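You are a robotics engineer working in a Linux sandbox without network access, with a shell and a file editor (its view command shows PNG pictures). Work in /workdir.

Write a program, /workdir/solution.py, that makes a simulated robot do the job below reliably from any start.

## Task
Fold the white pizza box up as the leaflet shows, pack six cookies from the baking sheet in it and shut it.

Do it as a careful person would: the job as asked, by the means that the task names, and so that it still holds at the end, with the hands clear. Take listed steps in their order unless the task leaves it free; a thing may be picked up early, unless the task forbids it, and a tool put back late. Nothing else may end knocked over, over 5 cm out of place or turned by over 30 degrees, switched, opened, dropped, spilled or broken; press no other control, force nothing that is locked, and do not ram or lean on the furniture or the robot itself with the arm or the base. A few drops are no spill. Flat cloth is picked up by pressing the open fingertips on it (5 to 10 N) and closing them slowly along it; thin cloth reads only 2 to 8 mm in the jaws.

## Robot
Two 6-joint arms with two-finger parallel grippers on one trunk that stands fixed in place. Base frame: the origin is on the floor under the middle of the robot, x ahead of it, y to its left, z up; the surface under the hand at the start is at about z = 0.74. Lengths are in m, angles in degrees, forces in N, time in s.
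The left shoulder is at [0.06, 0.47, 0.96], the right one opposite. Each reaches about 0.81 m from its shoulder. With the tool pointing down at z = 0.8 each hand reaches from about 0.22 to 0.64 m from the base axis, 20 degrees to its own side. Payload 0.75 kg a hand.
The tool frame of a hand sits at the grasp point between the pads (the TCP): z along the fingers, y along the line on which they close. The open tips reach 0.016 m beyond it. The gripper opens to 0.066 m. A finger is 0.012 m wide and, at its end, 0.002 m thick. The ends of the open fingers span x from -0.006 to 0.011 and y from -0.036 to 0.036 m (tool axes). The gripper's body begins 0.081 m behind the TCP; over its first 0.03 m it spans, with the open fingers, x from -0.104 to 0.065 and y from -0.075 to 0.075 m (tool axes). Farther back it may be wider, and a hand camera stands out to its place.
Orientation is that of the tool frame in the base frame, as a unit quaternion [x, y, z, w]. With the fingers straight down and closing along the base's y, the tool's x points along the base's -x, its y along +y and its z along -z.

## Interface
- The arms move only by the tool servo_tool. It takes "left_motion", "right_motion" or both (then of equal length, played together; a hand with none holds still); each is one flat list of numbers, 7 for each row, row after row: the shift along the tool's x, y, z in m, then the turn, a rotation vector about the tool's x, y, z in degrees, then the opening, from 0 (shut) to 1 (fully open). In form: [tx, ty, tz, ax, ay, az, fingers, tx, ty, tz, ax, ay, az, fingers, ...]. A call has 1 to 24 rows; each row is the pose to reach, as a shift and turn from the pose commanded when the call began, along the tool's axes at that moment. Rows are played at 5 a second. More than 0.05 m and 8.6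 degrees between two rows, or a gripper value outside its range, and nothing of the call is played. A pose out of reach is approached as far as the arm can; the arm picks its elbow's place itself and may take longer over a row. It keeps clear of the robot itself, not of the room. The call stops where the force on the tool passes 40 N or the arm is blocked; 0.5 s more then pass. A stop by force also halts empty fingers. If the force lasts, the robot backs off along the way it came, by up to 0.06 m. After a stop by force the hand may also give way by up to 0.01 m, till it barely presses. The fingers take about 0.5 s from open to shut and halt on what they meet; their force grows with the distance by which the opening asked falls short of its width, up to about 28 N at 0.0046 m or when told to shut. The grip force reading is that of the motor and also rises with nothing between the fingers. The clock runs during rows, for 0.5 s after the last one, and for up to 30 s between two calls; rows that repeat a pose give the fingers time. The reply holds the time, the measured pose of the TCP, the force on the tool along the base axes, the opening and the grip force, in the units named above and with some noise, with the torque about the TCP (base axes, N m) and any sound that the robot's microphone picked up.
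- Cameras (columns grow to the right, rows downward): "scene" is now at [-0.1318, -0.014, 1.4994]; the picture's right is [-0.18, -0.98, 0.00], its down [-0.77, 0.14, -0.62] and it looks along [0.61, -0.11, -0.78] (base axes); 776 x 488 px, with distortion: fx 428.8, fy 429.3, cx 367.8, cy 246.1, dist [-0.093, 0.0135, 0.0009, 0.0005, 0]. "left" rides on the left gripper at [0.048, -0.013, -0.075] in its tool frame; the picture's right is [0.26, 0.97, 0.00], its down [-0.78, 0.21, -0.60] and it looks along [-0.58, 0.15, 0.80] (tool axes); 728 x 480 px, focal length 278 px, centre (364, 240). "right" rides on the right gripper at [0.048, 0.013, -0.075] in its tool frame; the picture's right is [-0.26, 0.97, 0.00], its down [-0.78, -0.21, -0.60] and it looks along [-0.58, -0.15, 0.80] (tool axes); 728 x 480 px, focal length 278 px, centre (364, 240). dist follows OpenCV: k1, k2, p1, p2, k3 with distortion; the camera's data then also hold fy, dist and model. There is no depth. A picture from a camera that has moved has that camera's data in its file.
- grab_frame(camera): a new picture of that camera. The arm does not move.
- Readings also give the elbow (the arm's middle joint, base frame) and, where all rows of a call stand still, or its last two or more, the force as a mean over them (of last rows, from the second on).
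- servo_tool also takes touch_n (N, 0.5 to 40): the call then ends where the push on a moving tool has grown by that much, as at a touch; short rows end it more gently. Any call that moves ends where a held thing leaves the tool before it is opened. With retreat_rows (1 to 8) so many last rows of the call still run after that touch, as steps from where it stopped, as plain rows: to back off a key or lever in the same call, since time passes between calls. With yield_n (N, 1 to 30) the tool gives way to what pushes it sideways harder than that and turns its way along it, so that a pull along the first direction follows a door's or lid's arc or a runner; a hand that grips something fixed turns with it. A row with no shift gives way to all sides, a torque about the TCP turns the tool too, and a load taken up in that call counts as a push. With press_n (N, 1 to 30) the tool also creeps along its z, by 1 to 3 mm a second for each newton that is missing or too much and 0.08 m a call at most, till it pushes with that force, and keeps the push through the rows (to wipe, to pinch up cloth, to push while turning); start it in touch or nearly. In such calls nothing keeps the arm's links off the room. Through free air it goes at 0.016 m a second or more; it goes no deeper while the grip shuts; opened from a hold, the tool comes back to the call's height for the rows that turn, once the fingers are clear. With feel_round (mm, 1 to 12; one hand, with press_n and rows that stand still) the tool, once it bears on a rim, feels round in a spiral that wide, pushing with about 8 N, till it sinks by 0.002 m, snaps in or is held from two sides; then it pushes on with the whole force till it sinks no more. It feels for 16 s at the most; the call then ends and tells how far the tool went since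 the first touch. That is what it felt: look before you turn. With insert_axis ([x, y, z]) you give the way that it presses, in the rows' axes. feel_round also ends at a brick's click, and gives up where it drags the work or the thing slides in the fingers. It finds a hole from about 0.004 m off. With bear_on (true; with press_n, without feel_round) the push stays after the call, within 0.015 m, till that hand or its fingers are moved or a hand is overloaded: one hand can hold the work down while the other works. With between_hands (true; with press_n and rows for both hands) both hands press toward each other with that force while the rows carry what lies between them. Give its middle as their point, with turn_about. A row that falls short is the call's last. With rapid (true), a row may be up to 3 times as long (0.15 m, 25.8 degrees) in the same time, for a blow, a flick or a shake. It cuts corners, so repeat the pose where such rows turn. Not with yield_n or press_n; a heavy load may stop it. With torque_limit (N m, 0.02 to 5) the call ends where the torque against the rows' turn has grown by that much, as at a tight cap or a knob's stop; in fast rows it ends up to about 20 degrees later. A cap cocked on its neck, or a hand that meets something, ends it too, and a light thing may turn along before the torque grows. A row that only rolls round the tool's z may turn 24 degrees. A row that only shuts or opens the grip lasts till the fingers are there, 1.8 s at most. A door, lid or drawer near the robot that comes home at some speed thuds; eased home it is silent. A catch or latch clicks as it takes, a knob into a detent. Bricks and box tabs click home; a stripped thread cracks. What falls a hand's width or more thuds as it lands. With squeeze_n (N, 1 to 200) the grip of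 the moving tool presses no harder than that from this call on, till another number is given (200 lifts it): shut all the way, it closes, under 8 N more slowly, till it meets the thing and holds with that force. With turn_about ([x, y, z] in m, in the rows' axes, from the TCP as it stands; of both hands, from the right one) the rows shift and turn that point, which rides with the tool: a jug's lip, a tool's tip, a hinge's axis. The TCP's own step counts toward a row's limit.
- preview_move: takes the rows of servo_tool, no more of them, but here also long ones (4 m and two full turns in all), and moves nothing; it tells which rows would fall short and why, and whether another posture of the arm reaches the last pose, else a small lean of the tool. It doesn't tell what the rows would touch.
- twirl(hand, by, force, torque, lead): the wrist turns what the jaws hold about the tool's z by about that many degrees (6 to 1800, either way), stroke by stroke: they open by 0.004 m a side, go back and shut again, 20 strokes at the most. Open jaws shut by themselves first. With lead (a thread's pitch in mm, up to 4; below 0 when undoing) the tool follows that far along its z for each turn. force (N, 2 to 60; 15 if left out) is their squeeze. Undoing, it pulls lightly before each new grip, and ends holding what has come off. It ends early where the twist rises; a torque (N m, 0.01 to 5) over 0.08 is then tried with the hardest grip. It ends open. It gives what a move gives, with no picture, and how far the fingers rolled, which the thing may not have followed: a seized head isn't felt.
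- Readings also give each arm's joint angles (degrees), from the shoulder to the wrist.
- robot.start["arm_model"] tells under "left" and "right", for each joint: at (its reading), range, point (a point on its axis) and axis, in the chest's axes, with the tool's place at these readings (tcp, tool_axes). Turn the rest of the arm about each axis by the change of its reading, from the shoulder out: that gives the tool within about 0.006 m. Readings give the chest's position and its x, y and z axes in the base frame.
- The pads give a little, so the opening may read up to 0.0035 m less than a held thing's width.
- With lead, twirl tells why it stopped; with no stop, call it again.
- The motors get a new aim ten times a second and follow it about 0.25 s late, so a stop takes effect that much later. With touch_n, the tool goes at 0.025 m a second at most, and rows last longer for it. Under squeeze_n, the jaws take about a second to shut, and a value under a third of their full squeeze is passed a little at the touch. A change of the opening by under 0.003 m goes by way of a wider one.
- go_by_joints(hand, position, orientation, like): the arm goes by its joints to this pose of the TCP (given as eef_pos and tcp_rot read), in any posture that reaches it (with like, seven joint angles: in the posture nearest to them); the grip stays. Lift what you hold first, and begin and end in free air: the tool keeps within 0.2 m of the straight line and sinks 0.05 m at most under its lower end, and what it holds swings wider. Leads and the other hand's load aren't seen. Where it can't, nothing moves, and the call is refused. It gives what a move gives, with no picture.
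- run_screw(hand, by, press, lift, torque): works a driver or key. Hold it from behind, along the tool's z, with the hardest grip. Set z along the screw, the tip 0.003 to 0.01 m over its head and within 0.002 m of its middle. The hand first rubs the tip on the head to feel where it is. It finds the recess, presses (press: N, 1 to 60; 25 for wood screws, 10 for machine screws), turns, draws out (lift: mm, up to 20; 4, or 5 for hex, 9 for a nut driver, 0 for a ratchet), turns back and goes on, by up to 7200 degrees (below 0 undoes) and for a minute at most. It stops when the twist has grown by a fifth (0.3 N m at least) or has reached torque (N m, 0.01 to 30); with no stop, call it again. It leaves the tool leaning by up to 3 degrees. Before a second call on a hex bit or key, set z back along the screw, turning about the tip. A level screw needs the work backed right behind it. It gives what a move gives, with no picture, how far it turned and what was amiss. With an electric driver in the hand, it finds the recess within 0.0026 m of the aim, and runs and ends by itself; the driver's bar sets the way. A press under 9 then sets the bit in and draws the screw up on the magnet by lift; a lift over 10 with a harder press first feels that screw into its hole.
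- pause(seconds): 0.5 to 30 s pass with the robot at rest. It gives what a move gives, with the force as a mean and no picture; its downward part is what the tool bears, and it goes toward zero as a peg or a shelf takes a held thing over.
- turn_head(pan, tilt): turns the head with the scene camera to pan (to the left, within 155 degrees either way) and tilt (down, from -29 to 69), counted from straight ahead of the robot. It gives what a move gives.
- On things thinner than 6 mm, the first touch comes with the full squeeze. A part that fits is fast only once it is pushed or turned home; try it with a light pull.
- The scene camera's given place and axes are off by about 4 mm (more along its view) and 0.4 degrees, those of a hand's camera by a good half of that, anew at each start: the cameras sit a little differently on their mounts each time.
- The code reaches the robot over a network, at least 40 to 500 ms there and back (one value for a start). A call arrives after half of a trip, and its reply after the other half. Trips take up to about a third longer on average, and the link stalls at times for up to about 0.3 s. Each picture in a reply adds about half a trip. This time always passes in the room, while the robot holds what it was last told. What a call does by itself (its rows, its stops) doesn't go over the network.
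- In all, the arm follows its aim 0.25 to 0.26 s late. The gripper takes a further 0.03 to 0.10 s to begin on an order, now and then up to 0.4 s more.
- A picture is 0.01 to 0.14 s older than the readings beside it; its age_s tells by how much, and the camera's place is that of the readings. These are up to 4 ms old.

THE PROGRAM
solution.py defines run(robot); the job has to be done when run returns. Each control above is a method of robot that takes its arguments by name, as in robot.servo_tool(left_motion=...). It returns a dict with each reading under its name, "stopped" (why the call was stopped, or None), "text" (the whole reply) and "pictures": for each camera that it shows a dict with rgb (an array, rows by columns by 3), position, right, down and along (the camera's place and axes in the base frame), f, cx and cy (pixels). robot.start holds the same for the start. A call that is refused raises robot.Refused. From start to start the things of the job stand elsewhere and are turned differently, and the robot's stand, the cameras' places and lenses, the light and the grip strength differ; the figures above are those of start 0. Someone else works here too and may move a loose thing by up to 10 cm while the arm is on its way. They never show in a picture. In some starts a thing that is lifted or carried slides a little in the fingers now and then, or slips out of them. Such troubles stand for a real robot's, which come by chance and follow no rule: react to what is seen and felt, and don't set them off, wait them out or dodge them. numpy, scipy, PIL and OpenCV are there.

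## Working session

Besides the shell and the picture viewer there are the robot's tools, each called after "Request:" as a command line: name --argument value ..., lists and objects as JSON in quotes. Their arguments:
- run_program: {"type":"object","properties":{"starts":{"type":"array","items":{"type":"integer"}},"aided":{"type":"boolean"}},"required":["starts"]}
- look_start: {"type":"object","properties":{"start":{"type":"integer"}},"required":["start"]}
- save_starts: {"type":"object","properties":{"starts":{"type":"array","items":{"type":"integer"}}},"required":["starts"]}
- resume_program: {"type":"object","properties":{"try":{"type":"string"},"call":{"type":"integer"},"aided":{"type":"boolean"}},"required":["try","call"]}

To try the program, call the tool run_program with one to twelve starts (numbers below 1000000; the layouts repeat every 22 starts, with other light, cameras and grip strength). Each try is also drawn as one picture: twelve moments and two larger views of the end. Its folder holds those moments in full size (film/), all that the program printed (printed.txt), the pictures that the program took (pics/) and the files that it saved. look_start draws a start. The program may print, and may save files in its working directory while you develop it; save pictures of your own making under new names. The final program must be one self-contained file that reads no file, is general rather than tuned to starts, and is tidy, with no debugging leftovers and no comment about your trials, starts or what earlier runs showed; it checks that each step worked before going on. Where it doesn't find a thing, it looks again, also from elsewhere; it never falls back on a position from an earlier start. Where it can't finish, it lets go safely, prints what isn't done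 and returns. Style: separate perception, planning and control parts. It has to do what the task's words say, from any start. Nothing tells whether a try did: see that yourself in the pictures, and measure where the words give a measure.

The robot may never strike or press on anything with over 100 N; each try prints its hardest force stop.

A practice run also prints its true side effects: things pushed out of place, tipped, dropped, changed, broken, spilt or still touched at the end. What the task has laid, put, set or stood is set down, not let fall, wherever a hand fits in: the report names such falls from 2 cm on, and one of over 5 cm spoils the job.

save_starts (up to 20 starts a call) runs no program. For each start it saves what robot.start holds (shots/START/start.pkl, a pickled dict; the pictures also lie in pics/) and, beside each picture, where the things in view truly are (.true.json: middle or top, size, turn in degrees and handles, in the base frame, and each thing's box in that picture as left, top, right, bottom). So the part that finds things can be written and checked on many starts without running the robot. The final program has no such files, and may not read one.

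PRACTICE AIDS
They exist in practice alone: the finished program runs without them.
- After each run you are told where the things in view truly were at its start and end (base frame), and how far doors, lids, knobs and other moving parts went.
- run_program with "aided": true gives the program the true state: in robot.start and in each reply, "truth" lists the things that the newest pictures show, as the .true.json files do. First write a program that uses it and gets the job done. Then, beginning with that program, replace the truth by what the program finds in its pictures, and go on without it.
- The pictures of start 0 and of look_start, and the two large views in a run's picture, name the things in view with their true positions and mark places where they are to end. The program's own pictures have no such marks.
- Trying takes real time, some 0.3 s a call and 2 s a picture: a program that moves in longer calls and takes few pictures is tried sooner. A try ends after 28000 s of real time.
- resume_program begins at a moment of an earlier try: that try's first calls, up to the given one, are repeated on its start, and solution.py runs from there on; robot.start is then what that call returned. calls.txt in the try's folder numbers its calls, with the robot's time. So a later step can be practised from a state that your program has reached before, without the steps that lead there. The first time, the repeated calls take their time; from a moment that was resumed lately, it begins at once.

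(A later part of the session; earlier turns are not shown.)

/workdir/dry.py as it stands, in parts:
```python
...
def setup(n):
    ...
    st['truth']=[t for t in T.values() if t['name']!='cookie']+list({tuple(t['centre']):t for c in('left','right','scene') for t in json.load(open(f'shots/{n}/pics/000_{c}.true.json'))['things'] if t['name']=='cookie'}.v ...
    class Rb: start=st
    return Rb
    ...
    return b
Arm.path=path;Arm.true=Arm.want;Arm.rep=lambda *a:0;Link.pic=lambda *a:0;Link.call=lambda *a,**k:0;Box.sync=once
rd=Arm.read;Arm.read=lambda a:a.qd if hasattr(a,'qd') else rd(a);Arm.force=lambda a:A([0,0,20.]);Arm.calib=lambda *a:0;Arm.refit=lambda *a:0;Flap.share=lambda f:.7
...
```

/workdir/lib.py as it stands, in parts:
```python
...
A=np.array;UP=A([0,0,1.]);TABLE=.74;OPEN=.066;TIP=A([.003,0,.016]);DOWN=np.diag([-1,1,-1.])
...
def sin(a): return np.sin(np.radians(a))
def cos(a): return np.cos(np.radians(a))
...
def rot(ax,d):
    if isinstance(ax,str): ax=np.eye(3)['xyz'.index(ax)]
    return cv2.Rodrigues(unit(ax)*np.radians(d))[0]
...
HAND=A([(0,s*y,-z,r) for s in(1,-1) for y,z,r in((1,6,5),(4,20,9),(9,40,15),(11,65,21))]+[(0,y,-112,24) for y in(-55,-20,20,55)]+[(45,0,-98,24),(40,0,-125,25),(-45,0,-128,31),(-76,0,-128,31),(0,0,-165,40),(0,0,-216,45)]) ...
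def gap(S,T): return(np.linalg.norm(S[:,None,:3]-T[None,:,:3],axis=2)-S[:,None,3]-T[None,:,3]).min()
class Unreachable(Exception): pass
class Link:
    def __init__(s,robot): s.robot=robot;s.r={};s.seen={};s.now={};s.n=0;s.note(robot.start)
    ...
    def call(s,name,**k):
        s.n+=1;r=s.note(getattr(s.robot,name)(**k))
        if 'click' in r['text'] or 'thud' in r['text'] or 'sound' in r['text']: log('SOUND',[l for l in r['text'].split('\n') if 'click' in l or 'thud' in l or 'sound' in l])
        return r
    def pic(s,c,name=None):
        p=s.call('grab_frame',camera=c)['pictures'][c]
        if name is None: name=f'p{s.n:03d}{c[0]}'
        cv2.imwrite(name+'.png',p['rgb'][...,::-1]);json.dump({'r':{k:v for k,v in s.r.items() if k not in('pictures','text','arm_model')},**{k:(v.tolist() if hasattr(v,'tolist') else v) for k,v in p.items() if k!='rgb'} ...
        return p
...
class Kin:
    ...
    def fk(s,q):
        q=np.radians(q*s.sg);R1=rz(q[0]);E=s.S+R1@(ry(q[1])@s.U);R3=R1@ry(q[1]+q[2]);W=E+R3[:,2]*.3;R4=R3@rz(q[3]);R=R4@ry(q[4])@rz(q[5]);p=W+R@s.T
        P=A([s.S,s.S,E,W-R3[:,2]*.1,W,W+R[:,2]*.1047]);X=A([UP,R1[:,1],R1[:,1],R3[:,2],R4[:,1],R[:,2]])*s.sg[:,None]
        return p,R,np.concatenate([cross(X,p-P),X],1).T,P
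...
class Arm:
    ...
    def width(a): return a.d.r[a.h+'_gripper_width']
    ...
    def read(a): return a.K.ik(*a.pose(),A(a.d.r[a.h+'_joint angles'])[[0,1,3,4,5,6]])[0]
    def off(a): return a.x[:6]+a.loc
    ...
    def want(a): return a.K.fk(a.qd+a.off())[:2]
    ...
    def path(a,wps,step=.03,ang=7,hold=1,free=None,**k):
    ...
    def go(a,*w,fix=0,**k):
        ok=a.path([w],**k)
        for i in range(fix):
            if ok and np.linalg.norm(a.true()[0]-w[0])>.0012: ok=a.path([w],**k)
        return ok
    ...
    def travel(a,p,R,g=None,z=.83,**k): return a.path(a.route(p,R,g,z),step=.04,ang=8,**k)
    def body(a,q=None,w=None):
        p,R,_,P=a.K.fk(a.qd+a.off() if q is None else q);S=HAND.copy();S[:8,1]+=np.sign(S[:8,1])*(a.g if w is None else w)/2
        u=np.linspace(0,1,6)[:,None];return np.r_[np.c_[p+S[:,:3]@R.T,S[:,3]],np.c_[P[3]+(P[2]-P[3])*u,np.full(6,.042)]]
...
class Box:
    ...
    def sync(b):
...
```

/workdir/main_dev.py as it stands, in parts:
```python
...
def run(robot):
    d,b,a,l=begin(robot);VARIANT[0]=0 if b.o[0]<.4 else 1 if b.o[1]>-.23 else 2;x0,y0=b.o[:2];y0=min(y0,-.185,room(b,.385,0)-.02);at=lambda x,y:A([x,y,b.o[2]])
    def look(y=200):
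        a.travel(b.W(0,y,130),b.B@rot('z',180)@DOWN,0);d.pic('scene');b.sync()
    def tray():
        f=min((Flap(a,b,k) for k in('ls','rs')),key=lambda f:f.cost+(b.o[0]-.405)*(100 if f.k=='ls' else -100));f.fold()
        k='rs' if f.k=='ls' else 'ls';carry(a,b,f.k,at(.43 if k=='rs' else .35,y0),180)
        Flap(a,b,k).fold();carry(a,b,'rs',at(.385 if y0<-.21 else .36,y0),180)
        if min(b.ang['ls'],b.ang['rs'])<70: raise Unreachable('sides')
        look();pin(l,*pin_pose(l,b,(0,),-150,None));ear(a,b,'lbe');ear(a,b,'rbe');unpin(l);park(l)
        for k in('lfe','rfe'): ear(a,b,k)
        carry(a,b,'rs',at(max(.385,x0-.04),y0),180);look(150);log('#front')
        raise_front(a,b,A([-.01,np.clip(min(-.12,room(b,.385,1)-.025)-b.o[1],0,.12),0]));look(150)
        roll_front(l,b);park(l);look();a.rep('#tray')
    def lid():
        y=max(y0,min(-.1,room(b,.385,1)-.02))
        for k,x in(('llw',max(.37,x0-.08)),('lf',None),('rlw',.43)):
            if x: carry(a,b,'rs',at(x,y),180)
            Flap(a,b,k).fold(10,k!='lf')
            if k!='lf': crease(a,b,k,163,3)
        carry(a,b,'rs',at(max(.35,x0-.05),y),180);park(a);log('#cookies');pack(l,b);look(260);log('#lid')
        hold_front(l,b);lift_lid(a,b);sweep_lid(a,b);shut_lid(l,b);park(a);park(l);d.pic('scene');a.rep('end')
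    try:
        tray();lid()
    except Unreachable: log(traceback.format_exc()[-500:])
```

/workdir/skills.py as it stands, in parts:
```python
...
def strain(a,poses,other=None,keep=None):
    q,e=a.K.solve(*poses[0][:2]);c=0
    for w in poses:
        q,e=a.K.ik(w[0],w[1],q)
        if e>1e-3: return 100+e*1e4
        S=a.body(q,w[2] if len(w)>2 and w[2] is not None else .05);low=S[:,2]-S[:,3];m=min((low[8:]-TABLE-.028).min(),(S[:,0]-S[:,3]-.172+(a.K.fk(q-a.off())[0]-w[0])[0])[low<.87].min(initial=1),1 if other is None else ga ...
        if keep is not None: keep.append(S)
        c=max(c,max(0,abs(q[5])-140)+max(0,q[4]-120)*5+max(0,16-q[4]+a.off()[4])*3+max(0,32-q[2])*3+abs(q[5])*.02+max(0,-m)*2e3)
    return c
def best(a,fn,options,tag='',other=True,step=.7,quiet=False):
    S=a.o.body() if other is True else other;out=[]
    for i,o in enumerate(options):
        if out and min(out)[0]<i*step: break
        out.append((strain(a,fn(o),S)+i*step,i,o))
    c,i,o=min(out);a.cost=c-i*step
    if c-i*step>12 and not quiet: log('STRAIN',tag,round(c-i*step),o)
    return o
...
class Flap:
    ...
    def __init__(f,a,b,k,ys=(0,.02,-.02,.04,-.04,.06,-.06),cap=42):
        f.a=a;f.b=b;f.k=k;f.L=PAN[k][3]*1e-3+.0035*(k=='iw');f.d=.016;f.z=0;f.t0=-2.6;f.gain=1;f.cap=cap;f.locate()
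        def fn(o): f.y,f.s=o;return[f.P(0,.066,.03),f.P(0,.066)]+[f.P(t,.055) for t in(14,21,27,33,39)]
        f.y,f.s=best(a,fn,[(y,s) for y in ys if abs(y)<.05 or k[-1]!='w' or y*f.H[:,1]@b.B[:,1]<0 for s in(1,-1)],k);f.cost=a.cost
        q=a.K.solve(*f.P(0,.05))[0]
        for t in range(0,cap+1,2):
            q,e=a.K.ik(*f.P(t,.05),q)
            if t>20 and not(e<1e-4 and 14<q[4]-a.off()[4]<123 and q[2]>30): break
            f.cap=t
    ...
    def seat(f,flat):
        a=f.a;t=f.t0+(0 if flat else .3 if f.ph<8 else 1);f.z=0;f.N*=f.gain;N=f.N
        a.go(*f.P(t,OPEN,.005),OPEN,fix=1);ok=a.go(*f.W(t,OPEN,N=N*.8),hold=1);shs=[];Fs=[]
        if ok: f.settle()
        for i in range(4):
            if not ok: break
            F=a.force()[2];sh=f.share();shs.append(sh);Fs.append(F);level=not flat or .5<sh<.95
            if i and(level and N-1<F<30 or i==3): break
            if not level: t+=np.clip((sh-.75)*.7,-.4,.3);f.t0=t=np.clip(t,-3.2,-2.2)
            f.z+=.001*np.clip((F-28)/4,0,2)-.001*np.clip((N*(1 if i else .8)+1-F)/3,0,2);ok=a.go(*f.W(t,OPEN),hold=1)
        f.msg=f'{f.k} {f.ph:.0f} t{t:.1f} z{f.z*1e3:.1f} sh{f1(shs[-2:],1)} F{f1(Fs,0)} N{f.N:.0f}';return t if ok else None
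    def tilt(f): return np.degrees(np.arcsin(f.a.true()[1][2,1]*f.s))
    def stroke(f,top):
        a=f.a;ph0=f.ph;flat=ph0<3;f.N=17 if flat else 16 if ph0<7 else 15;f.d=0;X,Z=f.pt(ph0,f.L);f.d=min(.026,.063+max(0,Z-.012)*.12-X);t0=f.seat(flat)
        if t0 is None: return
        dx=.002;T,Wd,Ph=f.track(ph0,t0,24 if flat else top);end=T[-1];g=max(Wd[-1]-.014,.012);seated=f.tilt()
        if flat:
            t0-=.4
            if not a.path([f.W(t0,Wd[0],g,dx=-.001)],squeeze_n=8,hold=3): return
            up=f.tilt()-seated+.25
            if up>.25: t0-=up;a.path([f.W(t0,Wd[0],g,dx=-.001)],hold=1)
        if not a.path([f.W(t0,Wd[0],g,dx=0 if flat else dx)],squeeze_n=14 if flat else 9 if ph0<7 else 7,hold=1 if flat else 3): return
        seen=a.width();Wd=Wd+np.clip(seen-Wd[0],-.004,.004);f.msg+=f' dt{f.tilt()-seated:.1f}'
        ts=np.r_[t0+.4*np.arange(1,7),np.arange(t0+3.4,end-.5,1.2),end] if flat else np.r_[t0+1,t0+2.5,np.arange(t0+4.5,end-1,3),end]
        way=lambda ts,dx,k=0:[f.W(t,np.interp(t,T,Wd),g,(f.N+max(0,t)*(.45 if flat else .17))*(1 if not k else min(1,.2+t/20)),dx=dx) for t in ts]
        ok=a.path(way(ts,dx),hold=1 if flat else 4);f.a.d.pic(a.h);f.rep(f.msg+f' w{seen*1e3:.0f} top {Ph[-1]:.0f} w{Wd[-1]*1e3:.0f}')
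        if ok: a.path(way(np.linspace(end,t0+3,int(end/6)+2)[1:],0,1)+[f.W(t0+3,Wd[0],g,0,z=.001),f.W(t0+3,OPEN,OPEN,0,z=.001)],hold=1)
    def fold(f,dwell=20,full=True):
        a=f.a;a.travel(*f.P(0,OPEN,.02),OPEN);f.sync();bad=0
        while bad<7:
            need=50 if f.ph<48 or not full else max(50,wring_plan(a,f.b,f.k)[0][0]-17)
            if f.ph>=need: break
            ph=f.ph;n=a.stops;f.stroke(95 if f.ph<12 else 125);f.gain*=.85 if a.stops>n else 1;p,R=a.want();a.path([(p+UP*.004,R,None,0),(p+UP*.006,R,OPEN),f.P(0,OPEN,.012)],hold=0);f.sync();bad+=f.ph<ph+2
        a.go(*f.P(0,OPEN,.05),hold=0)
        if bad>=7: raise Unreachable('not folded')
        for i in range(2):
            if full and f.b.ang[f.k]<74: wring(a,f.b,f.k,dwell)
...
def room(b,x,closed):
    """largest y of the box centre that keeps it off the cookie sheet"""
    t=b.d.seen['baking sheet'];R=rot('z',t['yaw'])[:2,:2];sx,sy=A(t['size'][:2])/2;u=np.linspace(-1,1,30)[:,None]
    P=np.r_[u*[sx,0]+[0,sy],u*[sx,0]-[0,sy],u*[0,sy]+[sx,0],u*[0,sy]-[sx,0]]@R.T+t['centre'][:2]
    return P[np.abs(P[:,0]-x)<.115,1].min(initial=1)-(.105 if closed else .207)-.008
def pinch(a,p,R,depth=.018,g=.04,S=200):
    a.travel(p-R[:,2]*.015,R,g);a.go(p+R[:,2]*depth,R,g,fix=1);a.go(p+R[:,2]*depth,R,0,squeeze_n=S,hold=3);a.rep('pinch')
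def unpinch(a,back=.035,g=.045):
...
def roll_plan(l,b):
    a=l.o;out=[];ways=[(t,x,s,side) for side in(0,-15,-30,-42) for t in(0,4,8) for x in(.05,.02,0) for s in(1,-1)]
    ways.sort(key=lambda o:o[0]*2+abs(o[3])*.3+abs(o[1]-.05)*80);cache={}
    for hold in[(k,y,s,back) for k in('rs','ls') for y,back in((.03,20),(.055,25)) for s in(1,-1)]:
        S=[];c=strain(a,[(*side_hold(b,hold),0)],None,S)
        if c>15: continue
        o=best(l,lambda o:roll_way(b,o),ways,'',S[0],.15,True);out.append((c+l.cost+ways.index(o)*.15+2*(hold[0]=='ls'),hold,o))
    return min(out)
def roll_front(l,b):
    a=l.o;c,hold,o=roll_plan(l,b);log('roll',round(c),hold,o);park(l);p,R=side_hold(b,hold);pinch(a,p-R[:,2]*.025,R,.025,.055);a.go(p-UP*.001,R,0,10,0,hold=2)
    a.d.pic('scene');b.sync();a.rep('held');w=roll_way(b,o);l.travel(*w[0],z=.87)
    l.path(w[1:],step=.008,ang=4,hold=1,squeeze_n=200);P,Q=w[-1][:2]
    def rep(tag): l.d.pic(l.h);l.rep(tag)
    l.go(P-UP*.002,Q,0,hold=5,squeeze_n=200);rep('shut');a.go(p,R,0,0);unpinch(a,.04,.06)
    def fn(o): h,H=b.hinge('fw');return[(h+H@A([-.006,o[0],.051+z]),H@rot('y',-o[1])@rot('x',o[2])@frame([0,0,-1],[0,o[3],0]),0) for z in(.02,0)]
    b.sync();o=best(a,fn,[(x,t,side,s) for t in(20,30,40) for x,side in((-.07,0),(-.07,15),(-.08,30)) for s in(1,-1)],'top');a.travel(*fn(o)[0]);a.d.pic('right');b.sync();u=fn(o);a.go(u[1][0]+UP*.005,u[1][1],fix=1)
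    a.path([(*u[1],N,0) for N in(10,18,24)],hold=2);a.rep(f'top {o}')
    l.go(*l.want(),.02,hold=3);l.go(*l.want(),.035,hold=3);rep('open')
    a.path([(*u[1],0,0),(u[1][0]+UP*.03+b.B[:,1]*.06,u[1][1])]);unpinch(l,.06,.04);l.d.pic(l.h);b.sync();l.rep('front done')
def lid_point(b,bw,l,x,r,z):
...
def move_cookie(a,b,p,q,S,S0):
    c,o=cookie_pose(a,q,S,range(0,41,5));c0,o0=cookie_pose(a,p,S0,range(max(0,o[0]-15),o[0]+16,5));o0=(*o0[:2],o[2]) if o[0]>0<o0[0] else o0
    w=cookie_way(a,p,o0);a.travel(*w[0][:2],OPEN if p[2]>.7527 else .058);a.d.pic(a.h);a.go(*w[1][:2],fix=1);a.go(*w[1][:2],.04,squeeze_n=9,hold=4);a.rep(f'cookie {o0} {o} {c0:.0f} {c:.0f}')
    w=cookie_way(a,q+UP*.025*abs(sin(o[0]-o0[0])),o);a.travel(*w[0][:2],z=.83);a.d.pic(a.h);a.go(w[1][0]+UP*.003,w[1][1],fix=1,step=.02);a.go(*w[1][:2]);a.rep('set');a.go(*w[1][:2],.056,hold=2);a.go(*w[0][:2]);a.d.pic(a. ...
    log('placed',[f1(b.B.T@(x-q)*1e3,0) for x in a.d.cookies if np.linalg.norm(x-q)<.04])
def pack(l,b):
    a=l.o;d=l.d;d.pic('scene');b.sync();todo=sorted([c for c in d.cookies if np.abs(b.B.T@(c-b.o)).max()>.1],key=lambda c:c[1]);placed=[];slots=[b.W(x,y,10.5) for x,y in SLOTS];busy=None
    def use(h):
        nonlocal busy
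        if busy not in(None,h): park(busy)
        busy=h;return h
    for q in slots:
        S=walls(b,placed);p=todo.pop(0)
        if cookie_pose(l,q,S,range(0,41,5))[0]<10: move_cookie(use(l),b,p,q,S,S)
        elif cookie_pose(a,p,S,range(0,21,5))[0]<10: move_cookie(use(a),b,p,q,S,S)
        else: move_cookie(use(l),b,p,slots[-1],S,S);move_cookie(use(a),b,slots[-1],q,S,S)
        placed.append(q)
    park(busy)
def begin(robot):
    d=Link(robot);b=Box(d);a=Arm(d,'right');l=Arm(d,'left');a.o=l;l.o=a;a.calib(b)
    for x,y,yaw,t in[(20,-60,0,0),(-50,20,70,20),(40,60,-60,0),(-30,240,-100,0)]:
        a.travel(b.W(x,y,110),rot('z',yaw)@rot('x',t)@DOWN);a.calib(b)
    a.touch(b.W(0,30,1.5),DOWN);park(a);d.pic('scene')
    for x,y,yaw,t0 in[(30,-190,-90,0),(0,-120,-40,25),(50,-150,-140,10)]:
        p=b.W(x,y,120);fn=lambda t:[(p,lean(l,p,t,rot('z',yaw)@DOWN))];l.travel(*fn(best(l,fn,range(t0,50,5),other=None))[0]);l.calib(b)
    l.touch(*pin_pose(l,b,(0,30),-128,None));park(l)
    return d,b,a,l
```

```bash
cd /workdir; python3 - <<'E'
s=open('lib.py').read()
s=s.replace("    def body(a,q=None,w=None):","""    def both(a,q=None,w=None):
        q=a.qd+a.off() if q is None else q;return A([a.body(q,w),a.body(q-a.off(),w)])
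    def shut(a,g=0,S=200):
        p,R=a.want();a.go(p,R,g,squeeze_n=S,hold=3)
        for i in range(5):
            w=a.width()
            if w<.004: break
            a.d.call('pause',seconds=.5)
            if w-a.width()<.0006: break
    def body(a,q=None,w=None):""")
s=s.replace("def gap(S,T): return(","def gap(S,T):\n    if S.ndim==3: return gap(S[0],T) if T.ndim==2 else min(gap(S[0],T[0]),gap(S[1],T[1]))\n    return(")
open('lib.py','w').write(s)
s=open('skills.py').read()
s=s.replace("S=a.body(q,w[2] if len(w)>2 and w[2] is not None else .05);low=S[:,2]-S[:,3];m=min((low[8:]-TABLE-.028).min(),(S[:,0]-S[:,3]-.172+(a.K.fk(q-a.off())[0]-w[0])[0])[low<.87].min(initial=1),1 if other is None else gap(S,other)-.01)",
 "S=a.both(q,w[2] if len(w)>2 and w[2] is not None else .05);low=S[...,2]-S[...,3];m=min((low[0,8:]-TABLE-.028).min(),(S[...,0]-S[...,3]-.172)[low<.87].min(initial=1),1 if other is None else gap(S,other)-.012)")
s=s.replace("S=a.o.body() if other is True","S=a.o.both() if other is True").replace("for y,back in((.03,20),(.055,25))","for y,back in((.055,25),(.03,20))").replace("+2*(hold[0]=='ls')","+2*(hold[0]=='ls')+2*(hold[1]<.05)")
s=s.replace("a.go(p+R[:,2]*depth,R,0,squeeze_n=S,hold=3);a.rep('pinch')","a.shut(0,S);a.rep('pinch')")
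s=s.replace("a.go(*w[1][:2],.04,squeeze_n=9,hold=4)","a.shut(.04,9)")
s=s.replace("""    l.path(w[1:],step=.008,ang=4,hold=1,squeeze_n=200);P,Q=w[-1][:2]
    def rep(tag): l.d.pic(l.h);l.rep(tag)
    l.go(P-UP*.002,Q,0,hold=5,squeeze_n=200);rep('shut');a.go""","""    def rep(tag): l.d.pic(l.h);l.rep(tag)
    for i,j in((1,5),(5,7),(7,9),(9,11),(11,13),(13,15)): l.path(w[i:j],step=.008,ang=4,hold=1,squeeze_n=200);rep('roll')
    P,Q=w[-1][:2];l.go(P-UP*.002,Q,0,hold=5,squeeze_n=200);rep('shut')
    for i in range(2):
        if l.width()<.0105: break
        l.go(*w[-4][:2],.036,hold=3);l.go(w[-4][0]-UP*.007,w[-4][1],fix=1);rep('again');l.path([(x[0]-UP*.004,*x[1:]) for x in w[-2:]],step=.005);l.shut();rep('shut')
    a.go""")
s=s.replace("a.path([(*u[1],N,0) for N in(10,18,24)],hold=2);a.rep(f'top {o}')","for N in(10,18,25): a.go(*u[1],N,0,hold=2)\n    a.rep(f'top {o}')")
s=s.replace("""    t=b.d.seen['baking sheet'];R=rot('z',t['yaw'])[:2,:2];sx,sy=A(t['size'][:2])/2;u=np.linspace(-1,1,30)[:,None]
    P=np.r_[u*[sx,0]+[0,sy],u*[sx,0]-[0,sy],u*[0,sy]+[sx,0],u*[0,sy]-[sx,0]]@R.T+t['centre'][:2]
""","""    P=A([c[:2]+.05*A([cos(t),sin(t)]) for c in b.d.cookies0 for t in range(0,360,30)])
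""")
s=s.replace("d=Link(robot);b=Box(d)","d=Link(robot);d.cookies0=d.cookies;b=Box(d)")
s=s.replace("f.t0=-2.6;f.gain=1","f.t0=-2.7;f.miss=0;f.gain=1").replace("level=not flat or .5<sh<.95","level=not flat or(.8<sh if f.miss else .5<sh<.97)").replace("t+=np.clip((sh-.75)*.7,-.4,.3);f.t0=t=np.clip(t,-3.2,-2.2)","t+=np.clip((sh-.8-.15*bool(f.miss))*.7,-.4,.2);f.t0=t=np.clip(t,-3.4,-2.5)")
s=s.replace("squeeze_n=14 if flat else 9 if ph0<7 else 7,hold=1 if flat else 3","squeeze_n=min(20,14+3*f.miss) if flat else 9 if ph0<7 else 7,hold=3").replace("f.sync();bad+=f.ph<ph+2","f.sync();bad+=f.ph<ph+2\n            if f.ph<3: f.miss+=1;f.t0=max(-3.4,f.t0-.25)")
s=s.replace("f.msg+=f' dt{f.tilt()-seated:.1f}'","f.msg+=f' dt{f.tilt()-seated:.1f} S{a.d.r[a.h+\"_grip_force\"]:.0f}'")
open('skills.py','w').write(s)
s=open('main_dev.py').read()
s=s.replace("tray();lid()","tray()\n        if b.ang['iw']>80 and b.ang['fw']>80: lid()")
open('main_dev.py','w').write(s)
s=open('dry.py').read()
s=s.replace("Arm.path=path;","Arm.shut=lambda a,g=0,S=0:a.go(*a.want(),g);Arm.width=lambda a:.008;Arm.path=path;").replace("    class Rb: start=st","    st['left_grip_force']=st['right_grip_force']=0\n    class Rb: start=st")
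open('dry.py','w').write(s)
E
cp main_dev.py solution.py; python3 dry.py 0 10 21 14 7| grep -v '^touch\|^calib\|^  \|^placed'
```

```text
== 0
#front
roll 3 ('rs', 0.055, -1, 25) (0, 0.05, 1, 0)
#cookies

lib.Unreachable: right 0.037 [56.9 70.0 13.3 -0.0 79.8 0.0] [0.420 0.082 0.813]

== 10
#front
roll 3 ('rs', 0.055, -1, 25) (0, 0.05, 1, 0)
#cookies
#lid
== 21
#front
roll 3 ('rs', 0.055, -1, 25) (0, 0.05, 1, 0)
#cookies
#lid
== 14
#front
roll 3 ('rs', 0.055, -1, 25) (0, 0.05, 1, 0)
#cookies
#lid
== 7
#front
roll 3 ('rs', 0.055, -1, 25) (0, 0.05, 1, 0)
#cookies
#lid
```

```bash
cd /workdir; sed -i "s/cookie_pose(a,p,S,range(0,21,5))/cookie_pose(a,p,S,range(0,16,5))/; s/if cookie_pose(l,q,S,range(0,41,5))/if cookie_pose(l,q,S,range(0,31,5))/" skills.py; python3 dry.py 0 10 21 14 7| grep -v '^touch\|^calib\|^  \|^placed\|^roll\|^#front'
```

```text
== 0
#cookies
#lid
== 10
#cookies
#lid
== 21
#cookies
#lid
== 14
#cookies
#lid
== 7
#cookies
#lid
```

Request:
run_program --starts '[0,10,21,14,7]' --aided true

```text
start 0: the program ran to its end; ended at 509 s after 264 calls; force stops 0; side effects: none; picture: runs/056_start0/film.png
truly, at the start (base frame, m): white pizza box middle [0.443, -0.223, 0.741], turned -161.0 degrees; cookie middle [0.407, 0.16, 0.753], turned -161.0 degrees; white pizza box inside top [0.443, -0.225, 0.743], turned -161.0 degrees; cookie middle [0.338, 0.068, 0.753], turned 149.0 degrees; cookie middle [0.489, 0.172, 0.753], turned -61.0 degrees; cookie middle [0.501, 0.093, 0.753], turned -11.0 degrees; cookie middle [0.419, 0.081, 0.753], turned -111.0 degrees; cookie middle [0.326, 0.148, 0.753], turned 99.0 degrees; white pizza box right front ear middle [0.288, -0.142, 0.741], turned to -0.0 degrees (shut 90.0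, open 0.0); white pizza box front wall middle [0.402, -0.104, 0.741], turned to -0.0 degrees (shut 90.0, open 0.0); white pizza box wall top middle [0.393, -0.078, 0.741], turned to -0.0 degrees (shut 90.0, open 0.0); white pizza box inner wall middle [0.385, -0.053, 0.741], turned to 0.0 degrees (shut 90.0, open 0.0); white pizza box right side middle [0.329, -0.262, 0.741], turned to 0.0 degrees (shut 90.0, open 0.0); baking sheet middle [0.413, 0.12, 0.742], turned -81.0 degrees; white pizza box left front ear middle [0.516, -0.064, 0.741], turned to -0.0 degrees (shut 90.0, open 0.0); white pizza box left side middle [0.557, -0.184, 0.741], turned to 0.0 degrees (shut 90.0, open 0.0)
truly, at the end (base frame, m): white pizza box middle [0.407, -0.109, 0.741], turned -179.0 degrees; cookie middle [0.407, 0.16, 0.753], turned -161.0 degrees; white pizza box inside top [0.407, -0.111, 0.743], turned -179.0 degrees; cookie middle [0.338, 0.068, 0.753], turned 149.0 degrees; cookie middle [0.489, 0.172, 0.753], turned -61.0 degrees; cookie middle [0.501, 0.093, 0.753], turned -11.0 degrees; cookie middle [0.419, 0.081, 0.753], turned -111.0 degrees; cookie middle [0.326, 0.148, 0.753], turned 99.0 degrees; white pizza box lid middle [0.409, -0.355, 0.741], turned to 0.0 degrees (shut 90.0, open 0.0); white pizza box back wall middle [0.408, -0.235, 0.741], turned to -0.0 degrees (shut 90.0, open 0.0); white pizza box left back ear middle [0.482, -0.21, 0.769], turned to 83.3 degrees (shut 90.0, open 0.0); white pizza box right back ear middle [0.334, -0.208, 0.77], turned to 89.6 degrees (shut 90.0, open 0.0); white pizza box left lid wing middle [0.52, -0.357, 0.742], turned to 1.2 degrees (shut 90.0, open 0.0); white pizza box right lid wing middle [0.299, -0.36,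 0.742], turned to 0.3 degrees (shut 90.0, open 0.0); white pizza box lid flap middle [0.411, -0.471, 0.742], turned to 0.1 degrees (shut 90.0, open 0.0); white pizza box left side middle [0.507, -0.108, 0.765], turned to 80.7 degrees (shut 90.0, open 0.0)
truly, parts that move: white pizza box right front ear turns from 90 (shut) to 0 (open) degrees: -0 at the start, -0.8 to 159.9 on the way, 87.5 at the end; white pizza box front wall turns from 90 (shut) to 0 (open) degrees: -0 at the start, -0.6 to 90.6 on the way, 51.8 at the end; white pizza box wall top turns from 90 (shut) to 0 (open) degrees: -0 at the start, -0.5 to 83.6 on the way, 43.5 at the end; white pizza box inner wall turns from 90 (shut) to 0 (open) degrees: 0 at the start, 0 to 111.6 on the way, 66.1 at the end; white pizza box right side turns from 90 (shut) to 0 (open) degrees: 0 at the start, 0 to 133.3 on the way, 79.6 at the end; white pizza box left front ear turns from 90 (shut) to 0 (open) degrees: -0 at the start, -1.4 to 157.8 on the way, 87.5 at the end; white pizza box left side turns from 90 (shut) to 0 (open) degrees: 0 at the start, 0 to 135 on the way, 80.7 at the end; white pizza box back wall turns from 90 (shut) to 0 (open) degrees: -0 at the start, -1.2 to 2 on the way, -0 at the end

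start 10: the program ran to its end; ended at 1064 s after 617 calls; force stops 3, the hardest at 45 N; side effects: cookie broken; picture: runs/056_start10/film.png
truly, at the start (base frame, m): white pizza box middle [0.413, -0.247, 0.741], turned 149.0 degrees; cookie middle [0.528, 0.15, 0.753], turned -70.0 degrees; white pizza box inside top [0.412, -0.248, 0.743], turned 149.0 degrees; cookie middle [0.446, 0.07, 0.753], turned -120.0 degrees; cookie middle [0.364, 0.15, 0.753], turned 90.0 degrees; cookie middle [0.364, 0.07, 0.753], turned 140.0 degrees; cookie middle [0.446, 0.15, 0.753], turned -170.0 degrees; cookie middle [0.528, 0.07, 0.753], turned -20.0 degrees; baking sheet middle [0.446, 0.11, 0.742], turned -90.0 degrees; white pizza box right side middle [0.31, -0.185, 0.741], turned to 0.0 degrees (shut 90.0, open 0.0); white pizza box right front ear middle [0.375, -0.076, 0.741], turned to 0.0 degrees (shut 90.0, open 0.0); white pizza box front wall middle [0.478, -0.139, 0.741], turned to -0.0 degrees (shut 90.0, open 0.0); white pizza box wall top middle [0.492, -0.115, 0.741], turned to -0.0 degrees (shut 90.0, open 0.0); white pizza box right back ear middle [0.246, -0.293, 0.741], turned to 0.0 degrees (shut 90.0, open 0.0); white pizza box inner wall middle [0.505, -0.092, 0.741], turned to 0.0 degrees (shut 90.0, open 0.0); stand pillar middle [0.566, 0.302, 0.789], turned -90.0 degrees
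truly, at the end (base frame, m): white pizza box middle [0.36, -0.118, 0.741], turned 179.0 degrees; cookie middle [0.412, -0.148, 0.752], turned -111.0 degrees; white pizza box inside top [0.36, -0.119, 0.743], turned 179.0 degrees; cookie middle [0.307, -0.144, 0.752], turned 111.0 degrees; cookie middle [-8.55, 5.75, -59.991], turned 0.0 degrees; cookie middle [0.362, -0.115, 0.752], turned -99.0 degrees; cookie middle [0.419, -0.085, 0.752], turned 98.0 degrees; cookie middle [0.314, -0.081, 0.771], turned -149.0 degrees; white pizza box right lid wing middle [0.262, -0.365, 0.762], turned to 90.3 degrees (shut 90.0, open 0.0); white pizza box lid flap middle [0.351, -0.473, 0.757], turned to 50.9 degrees (shut 90.0, open 0.0); white pizza box lid middle [0.354, -0.364, 0.743], turned to -3.7 degrees (shut 90.0, open 0.0); white pizza box left lid wing middle [0.444, -0.37, 0.762], turned to 95.3 degrees (shut 90.0, open 0.0); white pizza box right back ear middle [0.288, -0.212, 0.766], turned to 95.1 degrees (shut 90.0, open 0.0); white pizza box back wall middle [0.357, -0.243, 0.743], turned to 3.0 degrees (shut 90.0, open 0.0); white pizza box left back ear middle [0.427, -0.218, 0.766], turned to 89.1 degrees (shut 90.0, open 0.0); white pizza box right side middle [0.263, -0.115, 0.766], turned to 89.5 degrees (shut 90.0, open 0.0)
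truly, parts that move: white pizza box right side turns from 90 (shut) to 0 (open) degrees: 0 at the start, 0 to 135.2 on the way, 89.5 at the end; white pizza box right front ear turns from 90 (shut) to 0 (open) degrees: 0 at the start, -1.1 to 162.7 on the way, 89.6 at the end; white pizza box front wall turns from 90 (shut) to 0 (open) degrees: -0 at the start, -0.2 to 90.6 on the way, 89.4 at the end; white pizza box wall top turns from 90 (shut) to 0 (open) degrees: -0 at the start, -0.4 to 92.3 on the way, 91.6 at the end; white pizza box right back ear turns from 90 (shut) to 0 (open) degrees: 0 at the start, -1.2 to 162.1 on the way, 95.1 at the end; white pizza box inner wall turns from 90 (shut) to 0 (open) degrees: 0 at the start, 0 to 110.6 on the way, 87.6 at the end; white pizza box left side turns from 90 (shut) to 0 (open) degrees: 0 at the start, 0 to 135.4 on the way, 89.4 at the end; white pizza box left front ear turns from 90 (shut) to 0 (open) degrees: -0 at the start, -1.7 to 162.3 on the way, 89.6 at the end

start 21: the program ran to its end; ended at 491 s after 264 calls; force stops 0; side effects: none; picture: runs/056_start21/film.png
truly, at the start (base frame, m): white pizza box middle [0.382, -0.201, 0.741], turned 147.0 degrees; cookie middle [0.334, 0.082, 0.753], turned -91.0 degrees; white pizza box inside top [0.381, -0.203, 0.743], turned 147.0 degrees; cookie middle [0.383, 0.185, 0.753], turned 119.0 degrees; cookie middle [0.356, 0.263, 0.753], turned 19.0 degrees; cookie middle [0.28, 0.236, 0.753], turned 69.0 degrees; cookie middle [0.307, 0.159, 0.753], turned 169.0 degrees; cookie middle [0.41, 0.108, 0.753], turned -141.0 degrees; baking sheet middle [0.345, 0.172, 0.742], turned -161.0 degrees; stand pillar middle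 [0.516, 0.302, 0.789], turned -90.0 degrees; stand pillar middle [0.568, 0.302, 0.789], turned -90.0 degrees; white pizza box right side middle [0.28, -0.136, 0.741], turned to 0.0 degrees (shut 90.0, open 0.0); white pizza box right front ear middle [0.349, -0.029, 0.741], turned to -0.0 degrees (shut 90.0, open 0.0); white pizza box front wall middle [0.45, -0.095, 0.741], turned to -0.0 degrees (shut 90.0, open 0.0); white pizza box wall top middle [0.464, -0.072, 0.741], turned to -0.0 degrees (shut 90.0, open 0.0); pink ice cream ball middle [0.526, 0.39, 0.771], turned -20.0 degrees
truly, at the end (base frame, m): white pizza box middle [0.371, -0.108, 0.742], turned -179.0 degrees; cookie middle [0.334, 0.082, 0.753], turned -91.0 degrees; white pizza box inside top [0.371, -0.11, 0.743], turned -179.0 degrees; cookie middle [0.383, 0.185, 0.753], turned 119.0 degrees; cookie middle [0.356, 0.263, 0.753], turned 19.0 degrees; cookie middle [0.28, 0.236, 0.753], turned 69.0 degrees; cookie middle [0.307, 0.159, 0.753], turned 169.0 degrees; cookie middle [0.41, 0.108, 0.753], turned -141.0 degrees; white pizza box lid middle [0.376, -0.354, 0.741], turned to 0.0 degrees (shut 90.0, open 0.0); white pizza box back wall middle [0.373, -0.234, 0.742], turned to -0.0 degrees (shut 90.0, open 0.0); white pizza box left back ear middle [0.447, -0.207, 0.77], turned to 85.7 degrees (shut 90.0, open 0.0); white pizza box right back ear middle [0.299, -0.208, 0.77], turned to 89.2 degrees (shut 90.0, open 0.0); white pizza box left lid wing middle [0.487, -0.355, 0.742], turned to 0.3 degrees (shut 90.0, open 0.0); white pizza box right lid wing middle [0.265, -0.36, 0.742], turned to 0.4 degrees (shut 90.0, open 0.0); white pizza box lid flap middle [0.378, -0.47, 0.742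], turned to 0.1 degrees (shut 90.0, open 0.0); white pizza box left side middle [0.472, -0.106, 0.765], turned to 79.7 degrees (shut 90.0, open 0.0)
truly, parts that move: white pizza box right side turns from 90 (shut) to 0 (open) degrees: 0 at the start, 0 to 133.6 on the way, 79.8 at the end; white pizza box right front ear turns from 90 (shut) to 0 (open) degrees: -0 at the start, -0.4 to 161.6 on the way, 86.7 at the end; white pizza box front wall turns from 90 (shut) to 0 (open) degrees: -0 at the start, -0.2 to 90.8 on the way, 52.2 at the end; white pizza box wall top turns from 90 (shut) to 0 (open) degrees: -0 at the start, -0.6 to 75.9 on the way, 40.5 at the end; white pizza box inner wall turns from 90 (shut) to 0 (open) degrees: 0 at the start, 0 to 121.2 on the way, 69.4 at the end; white pizza box left side turns from 90 (shut) to 0 (open) degrees: 0 at the start, 0 to 133.3 on the way, 79.7 at the end; white pizza box left front ear turns from 90 (shut) to 0 (open) degrees: -0 at the start, -0.3 to 158.7 on the way, 86.3 at the end; white pizza box back wall turns from 90 (shut) to 0 (open) degrees: -0 at the start, -1.3 to 3.4 on the way, -0 at the end

start 14: the program ran to its end; ended at 684 s after 370 calls; force stops 0; side effects: none; picture: runs/056_start14/film.png
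truly, at the start (base frame, m): white pizza box middle [0.366, -0.183, 0.741], turned 149.0 degrees; cookie middle [0.462, 0.171, 0.753], turned -24.0 degrees; white pizza box inside top [0.365, -0.185, 0.743], turned 149.0 degrees; cookie middle [0.304, 0.261, 0.753], turned 86.0 degrees; cookie middle [0.467, 0.251, 0.753], turned -74.0 degrees; cookie middle [0.38, 0.176, 0.753], turned -124.0 degrees; cookie middle [0.298, 0.182, 0.753], turned 136.0 degrees; cookie middle [0.386, 0.256, 0.753], turned -174.0 degrees; white pizza box right side middle [0.263, -0.12, 0.741], turned to 0.0 degrees (shut 90.0, open 0.0); white pizza box right front ear middle [0.33, -0.011, 0.741], turned to 0.0 degrees (shut 90.0, open 0.0); white pizza box front wall middle [0.431, -0.076, 0.741], turned to -0.0 degrees (shut 90.0, open 0.0); white pizza box wall top middle [0.446, -0.052, 0.741], turned to -0.0 degrees (shut 90.0, open 0.0); white pizza box inner wall middle [0.46, -0.029, 0.741], turned to 0.0 degrees (shut 90.0, open 0.0); stand pillar middle [0.516, 0.352, 0.789], turned -90.0 degrees; white pizza box back wall middle [0.3, -0.29, 0.741], turned to -0.0 degrees (shut 90.0, open 0.0); stand pillar middle [0.568, 0.352, 0.789], turned -90.0 degrees
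truly, at the end (base frame, m): white pizza box middle [0.355, -0.097, 0.742], turned 175.0 degrees; cookie middle [0.462, 0.171, 0.753], turned -24.0 degrees; white pizza box inside top [0.354, -0.099, 0.743], turned 175.0 degrees; cookie middle [0.304, 0.261, 0.753], turned 86.0 degrees; cookie middle [0.467, 0.251, 0.753], turned -74.0 degrees; cookie middle [0.38, 0.176, 0.753], turned -124.0 degrees; cookie middle [0.298, 0.182, 0.753], turned 136.0 degrees; cookie middle [0.386, 0.256, 0.753], turned -174.0 degrees; white pizza box left lid wing middle [0.443, -0.355, 0.742], turned to 0.3 degrees (shut 90.0, open 0.0); white pizza box left back ear middle [0.415, -0.203, 0.766], turned to 85.6 degrees (shut 90.0, open 0.0); white pizza box lid middle [0.333, -0.342, 0.741], turned to 0.0 degrees (shut 90.0, open 0.0); white pizza box back wall middle [0.344, -0.222, 0.742], turned to -0.0 degrees (shut 90.0, open 0.0); white pizza box left side middle [0.451, -0.105, 0.766], turned to 89.3 degrees (shut 90.0, open 0.0); white pizza box right back ear middle [0.277, -0.188, 0.766], turned to 90.9 degrees (shut 90.0, open 0.0); white pizza box lid flap middle [0.323, -0.458, 0.742], turned to 0.5 degrees (shut 90.0, open 0.0); white pizza box right lid wing middle [0.222, -0.336, 0.742], turned to 0.4 degrees (shut 90.0, open 0.0)
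truly, parts that move: white pizza box right side turns from 90 (shut) to 0 (open) degrees: 0 at the start, 0 to 135 on the way, 89.4 at the end; white pizza box right front ear turns from 90 (shut) to 0 (open) degrees: 0 at the start, -1 to 162.7 on the way, 89.6 at the end; white pizza box front wall turns from 90 (shut) to 0 (open) degrees: -0 at the start, -0.1 to 90.6 on the way, 89.4 at the end; white pizza box wall top turns from 90 (shut) to 0 (open) degrees: -0 at the start, -0 to 91.5 on the way, 91.5 at the end; white pizza box inner wall turns from 90 (shut) to 0 (open) degrees: 0 at the start, 0 to 110.1 on the way, 87.6 at the end; white pizza box back wall turns from 90 (shut) to 0 (open) degrees: -0 at the start, -0.8 to 2 on the way, -0 at the end; white pizza box left side turns from 90 (shut) to 0 (open) degrees: 0 at the start, 0 to 134.2 on the way, 89.3 at the end; white pizza box left front ear turns from 90 (shut) to 0 (open) degrees: -0 at the start, -0.5 to 154.7 on the way, 89.6 at the end

start 7: the program ran to its end; ended at 157 s after 109 calls; force stops 2, the hardest at 42 N; side effects: none; picture: runs/056_start7/film.png
truly, at the start (base frame, m): white pizza box middle [0.468, -0.193, 0.741], turned 178.0 degrees; cookie middle [0.363, 0.145, 0.753], turned 140.0 degrees; white pizza box inside top [0.467, -0.194, 0.743], turned 178.0 degrees; cookie middle [0.446, 0.225, 0.753], turned -170.0 degrees; cookie middle [0.527, 0.145, 0.753], turned -20.0 degrees; cookie middle [0.528, 0.225, 0.753], turned -70.0 degrees; cookie middle [0.364, 0.225, 0.753], turned 90.0 degrees; cookie middle [0.445, 0.145, 0.753], turned -120.0 degrees; white pizza box right front ear middle [0.351, -0.061, 0.741], turned to -0.0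 degrees (shut 90.0, open 0.0); white pizza box wall top middle [0.473, -0.039, 0.741], turned to -0.0 degrees (shut 90.0, open 0.0); white pizza box inner wall middle [0.474, -0.013, 0.741], turned to 0.0 degrees (shut 90.0, open 0.0); white pizza box front wall middle [0.472, -0.067, 0.741], turned to -0.0 degrees (shut 90.0, open 0.0); white pizza box right side middle [0.347, -0.188, 0.741], turned to 0.0 degrees (shut 90.0, open 0.0); baking sheet middle [0.445, 0.185, 0.742], turned -90.0 degrees; white pizza box left front ear middle [0.592, -0.069, 0.741], turned to -0.0 degrees (shut 90.0, open 0.0); white pizza box right back ear middle [0.343, -0.314, 0.741], turned to 0.0 degrees (shut 90.0, open 0.0)
truly, at the end (base frame, m): white pizza box middle [0.478, -0.182, 0.742], turned 176.0 degrees; cookie middle [0.363, 0.145, 0.753], turned 140.0 degrees; white pizza box inside top [0.478, -0.183, 0.743], turned 176.0 degrees; cookie middle [0.446, 0.225, 0.753], turned -170.0 degrees; cookie middle [0.527, 0.145, 0.753], turned -20.0 degrees; cookie middle [0.528, 0.225, 0.753], turned -70.0 degrees; cookie middle [0.364, 0.225, 0.753], turned 90.0 degrees; cookie middle [0.445, 0.145, 0.753], turned -120.0 degrees; white pizza box right side middle [0.357, -0.174, 0.741], turned to -0.0 degrees (shut 90.0, open 0.0); white pizza box right front ear middle [0.365, -0.047, 0.742], turned to 0.4 degrees (shut 90.0, open 0.0); white pizza box right back ear middle [0.35, -0.299, 0.742], turned to 0.6 degrees (shut 90.0, open 0.0); white pizza box front wall middle [0.485, -0.056, 0.742], turned to 0.1 degrees (shut 90.0, open 0.0); white pizza box back wall middle [0.47, -0.307, 0.742], turned to -0.0 degrees (shut 90.0, open 0.0); white pizza box wall top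 middle [0.487, -0.029, 0.742], turned to 0.4 degrees (shut 90.0, open 0.0); white pizza box inner wall middle [0.489, -0.002, 0.742], turned to -0.0 degrees (shut 90.0, open 0.0); white pizza box left side middle [0.598, -0.189, 0.742], turned to 0.0 degrees (shut 90.0, open 0.0)
truly, parts that move: white pizza box right front ear turns from 90 (shut) to 0 (open) degrees: -0 at the start, -0 to 0.4 on the way, 0.4 at the end; white pizza box wall top turns from 90 (shut) to 0 (open) degrees: -0 at the start, -0 to 0.5 on the way, 0.4 at the end; white pizza box inner wall turns from 90 (shut) to 0 (open) degrees: 0 at the start, 0 to 0 on the way, -0 at the end; white pizza box front wall turns from 90 (shut) to 0 (open) degrees: -0 at the start, -0.1 to 0.2 on the way, 0.1 at the end; white pizza box right side turns from 90 (shut) to 0 (open) degrees: 0 at the start, 0 to 1.4 on the way, -0 at the end; white pizza box left front ear turns from 90 (shut) to 0 (open) degrees: -0 at the start, -0 to -0 on the way, 0 at the end; white pizza box right back ear turns from 90 (shut) to 0 (open) degrees: 0 at the start, 0 to 0.6 on the way, 0.6 at the end; white pizza box left side turns from 90 (shut) to 0 (open) degrees: 0 at the start, 0 to 0 on the way, 0 at the end
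```

```bash
cd /workdir; for n in 0 10 21 14 7; do echo == $n; ./lg 056_start$n | grep ' shut \|again\|front done\|STOP\|SHORT\|Unre\|STRAIN\|placed\|top 24' | sed -E 's/ ([lr][bf]e|[lr]s)=[0-9]+//g; s/box.*\] -?[0-9]+//' | cut -c1-130 | awk '/placed/{p=p $2 $3;next}{print}END{print p}'; done
```

```text
== 0
34 rs 0 t-2.5 z-0.0 sh[1.0 0.9] F[25 23] N17 dt-0.0 S13 w59 top 24 w58 r F [12 3 30] w 57.4 14 
95 ls 1 t-3.1 z0.2 sh[0.0 0.6] F[16 17] N17 dt-0.2 S12 w60 top 24 w58 r F [8 4 22] w 57.9 14 
245 shut l F [0 -3 -4] w 8.3 28  iw=111 fw=90 wt=70
261 front done l F [0 -0 -2] w 39.9 0  iw=66 wt=44 fw=52

== 10
34 rs 0 t-2.6 z2.1 sh[1.0 1.0] F[25 21] N17 dt-0.3 S13 w49 top 24 w56 r F [7 4 20] w 48.5 10 
94 ls 0 t-2.7 z0.3 sh[0.7 0.9] F[21 22] N17 dt-0.2 S12 w60 top 24 w59 r F [5 2 29] w 58.9 13 
243 shut l F [-5 4 -3] w 8.5 24  iw=110 fw=90 wt=70
259 front done l F [0 -1 -3] w 40.6 0  wt=92 iw=87 fw=89
279 llw 0 t-2.7 z0.1 sh[0.7 0.7] F[18 22] N17 dt-0.1 S13 w59 top 24 w58 r F [9 1 21] w 57.2 13  llw=23
STOP row 4 right the held thing left the tool; 
332 lf 0 t-2.5 z0.8 sh[1.0 1.0] F[25 28 31 27] N17 dt-0.4 S11 w53 top 24 w56 r F [7 -5 27] w 51.7 13  lf=23 llw=96
STOP row 1 right the force on the tool passed i
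STOP row 4 right the force on the tool passed i
391 rlw 1 t-3.0 z0.6 sh[1.1 1.0] F[21 18] N12 dt0.0 S19 w54 top 24 w56 r F [8 1 14] w 50.1 11  rlw=22 lf=65 llw=96
STRAIN sweep 140 (15, 90)
STOP row 17 right the force on the tool passed i
['[-21['[0-2['[0-3['[-32[]['[-26['[-55['[-21
== 21
36 ls 0 t-2.9 z0.3 sh[1.1 0.9] F[17 18 19] N17 dt-0.0 S11 w55 top 24 w56 r F [7 6 22] w 54.2 12 
97 rs 1 t-2.7 z0.5 sh[0.9 0.9] F[24 24] N17 dt-0.2 S12 w58 top 24 w56 r F [8 5 26] w 56.5 12 
245 shut l F [4 -9 6] w 8.3 15  iw=121 fw=91 wt=58
261 front done l F [-0 -0 -4] w 39.8 0  iw=69 wt=40 fw=63

== 14
34 ls 0 t-2.9 z0.4 sh[0.5 0.9] F[21 21] N17 dt-0.4 S13 w55 top 24 w56 r F [6 4 24] w 47.5 0 
45 ls 2 t-3.2 z1.2 sh[1.0 1.0] F[21 21] N17 dt-0.2 S10 w49 top 24 w56 r F [6 4 21] w 48.4 7 
STOP row 5 right the held thing left the tool; 
107 rs 1 t-2.5 z0.4 sh[1.1 0.6] F[26 21] N17 dt-0.2 S12 w57 top 24 w56 r F [9 6 27] w 55.3 12 
258 shut l F [-7 6 7] w 8.1 22  iw=110 fw=90 wt=70
274 front done l F [1 -2 -3] w 40.4 0  wt=92 fw=89 iw=88
295 llw 0 t-2.7 z0.3 sh[0.6 0.6] F[20 24] N17 dt0.1 S13 w58 top 24 w57 r F [3 1 25] w 44.6 0 
306 llw 0 t-3.2 z0.4 sh[0.6 1.1] F[20 19] N17 dt0.2 S17 w57 top 24 w56 r F [6 0 22] w 43.9 0 
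318 llw 0 t-3.4 z1.5 sh[1.0 1.0] F[22 24] N17 dt0.2 S7 w48 top 24 w56 r F [9 2 20] w 44.0 0 
330 llw 0 t-3.4 z0.9 sh[0.9 1.1] F[19 21] N17 dt-0.1 S8 w48 top 24 w56 r F [10 3 18] w 44.0 0 
342 llw 0 t-3.4 z1.2 sh[1.0 0.9] F[16 19] N17 dt-0.2 S9 w49 top 24 w56 r F [8 3 21] w 45.2 0 
354 llw 0 t-3.4 z0.9 sh[0.9 0.9] F[21 23] N17 dt-0.3 S13 w49 top 24 w56 r F [5 2 20] w 45.3 0 
366 llw 0 t-3.4 z1.0 sh[0.9 0.9] F[22 22] N17 dt-0.1 S9 w49 top 24 w56 r F [8 3 19] w 44.8 0 
lib.Unreachable: not folded

== 7
STOP row 2 right the force on the tool passed i
STOP row 3 right the force on the tool passed i
46 rs 0 t-3.4 z1.1 sh[1.0 0.9] F[20 20] N14 dt0.1 S14 w50 top 24 w56 r F [-0 -0 0] w 57.8 0 
57 rs 0 t-3.4 z0.6 sh[0.9 0.9] F[18 20] N12 dt-0.4 S10 w49 top 24 w56 r F [5 2 18] w 44.5 0 
69 rs 0 t-3.4 z0.7 sh[0.9 0.9] F[14 14] N12 dt-0.3 S9 w49 top 24 w56 r F [5 1 19] w 45.3 0 
81 rs 0 t-3.4 z1.1 sh[0.9 0.9] F[21 19] N12 dt-0.2 S10 w49 top 24 w56 r F [5 2 22] w 44.9 0 
93 rs -0 t-3.4 z1.1 sh[0.9 1.0] F[18 19] N12 dt-0.0 S4 w48 top 24 w56 r F [5 2 19] w 45.2 0 
105 rs 1 t-3.4 z0.9 sh[1.1 1.1] F[18 20] N12 dt-0.1 S6 w47 top 24 w56 r F [5 2 19] w 44.6 0 
lib.Unreachable: not folded
```

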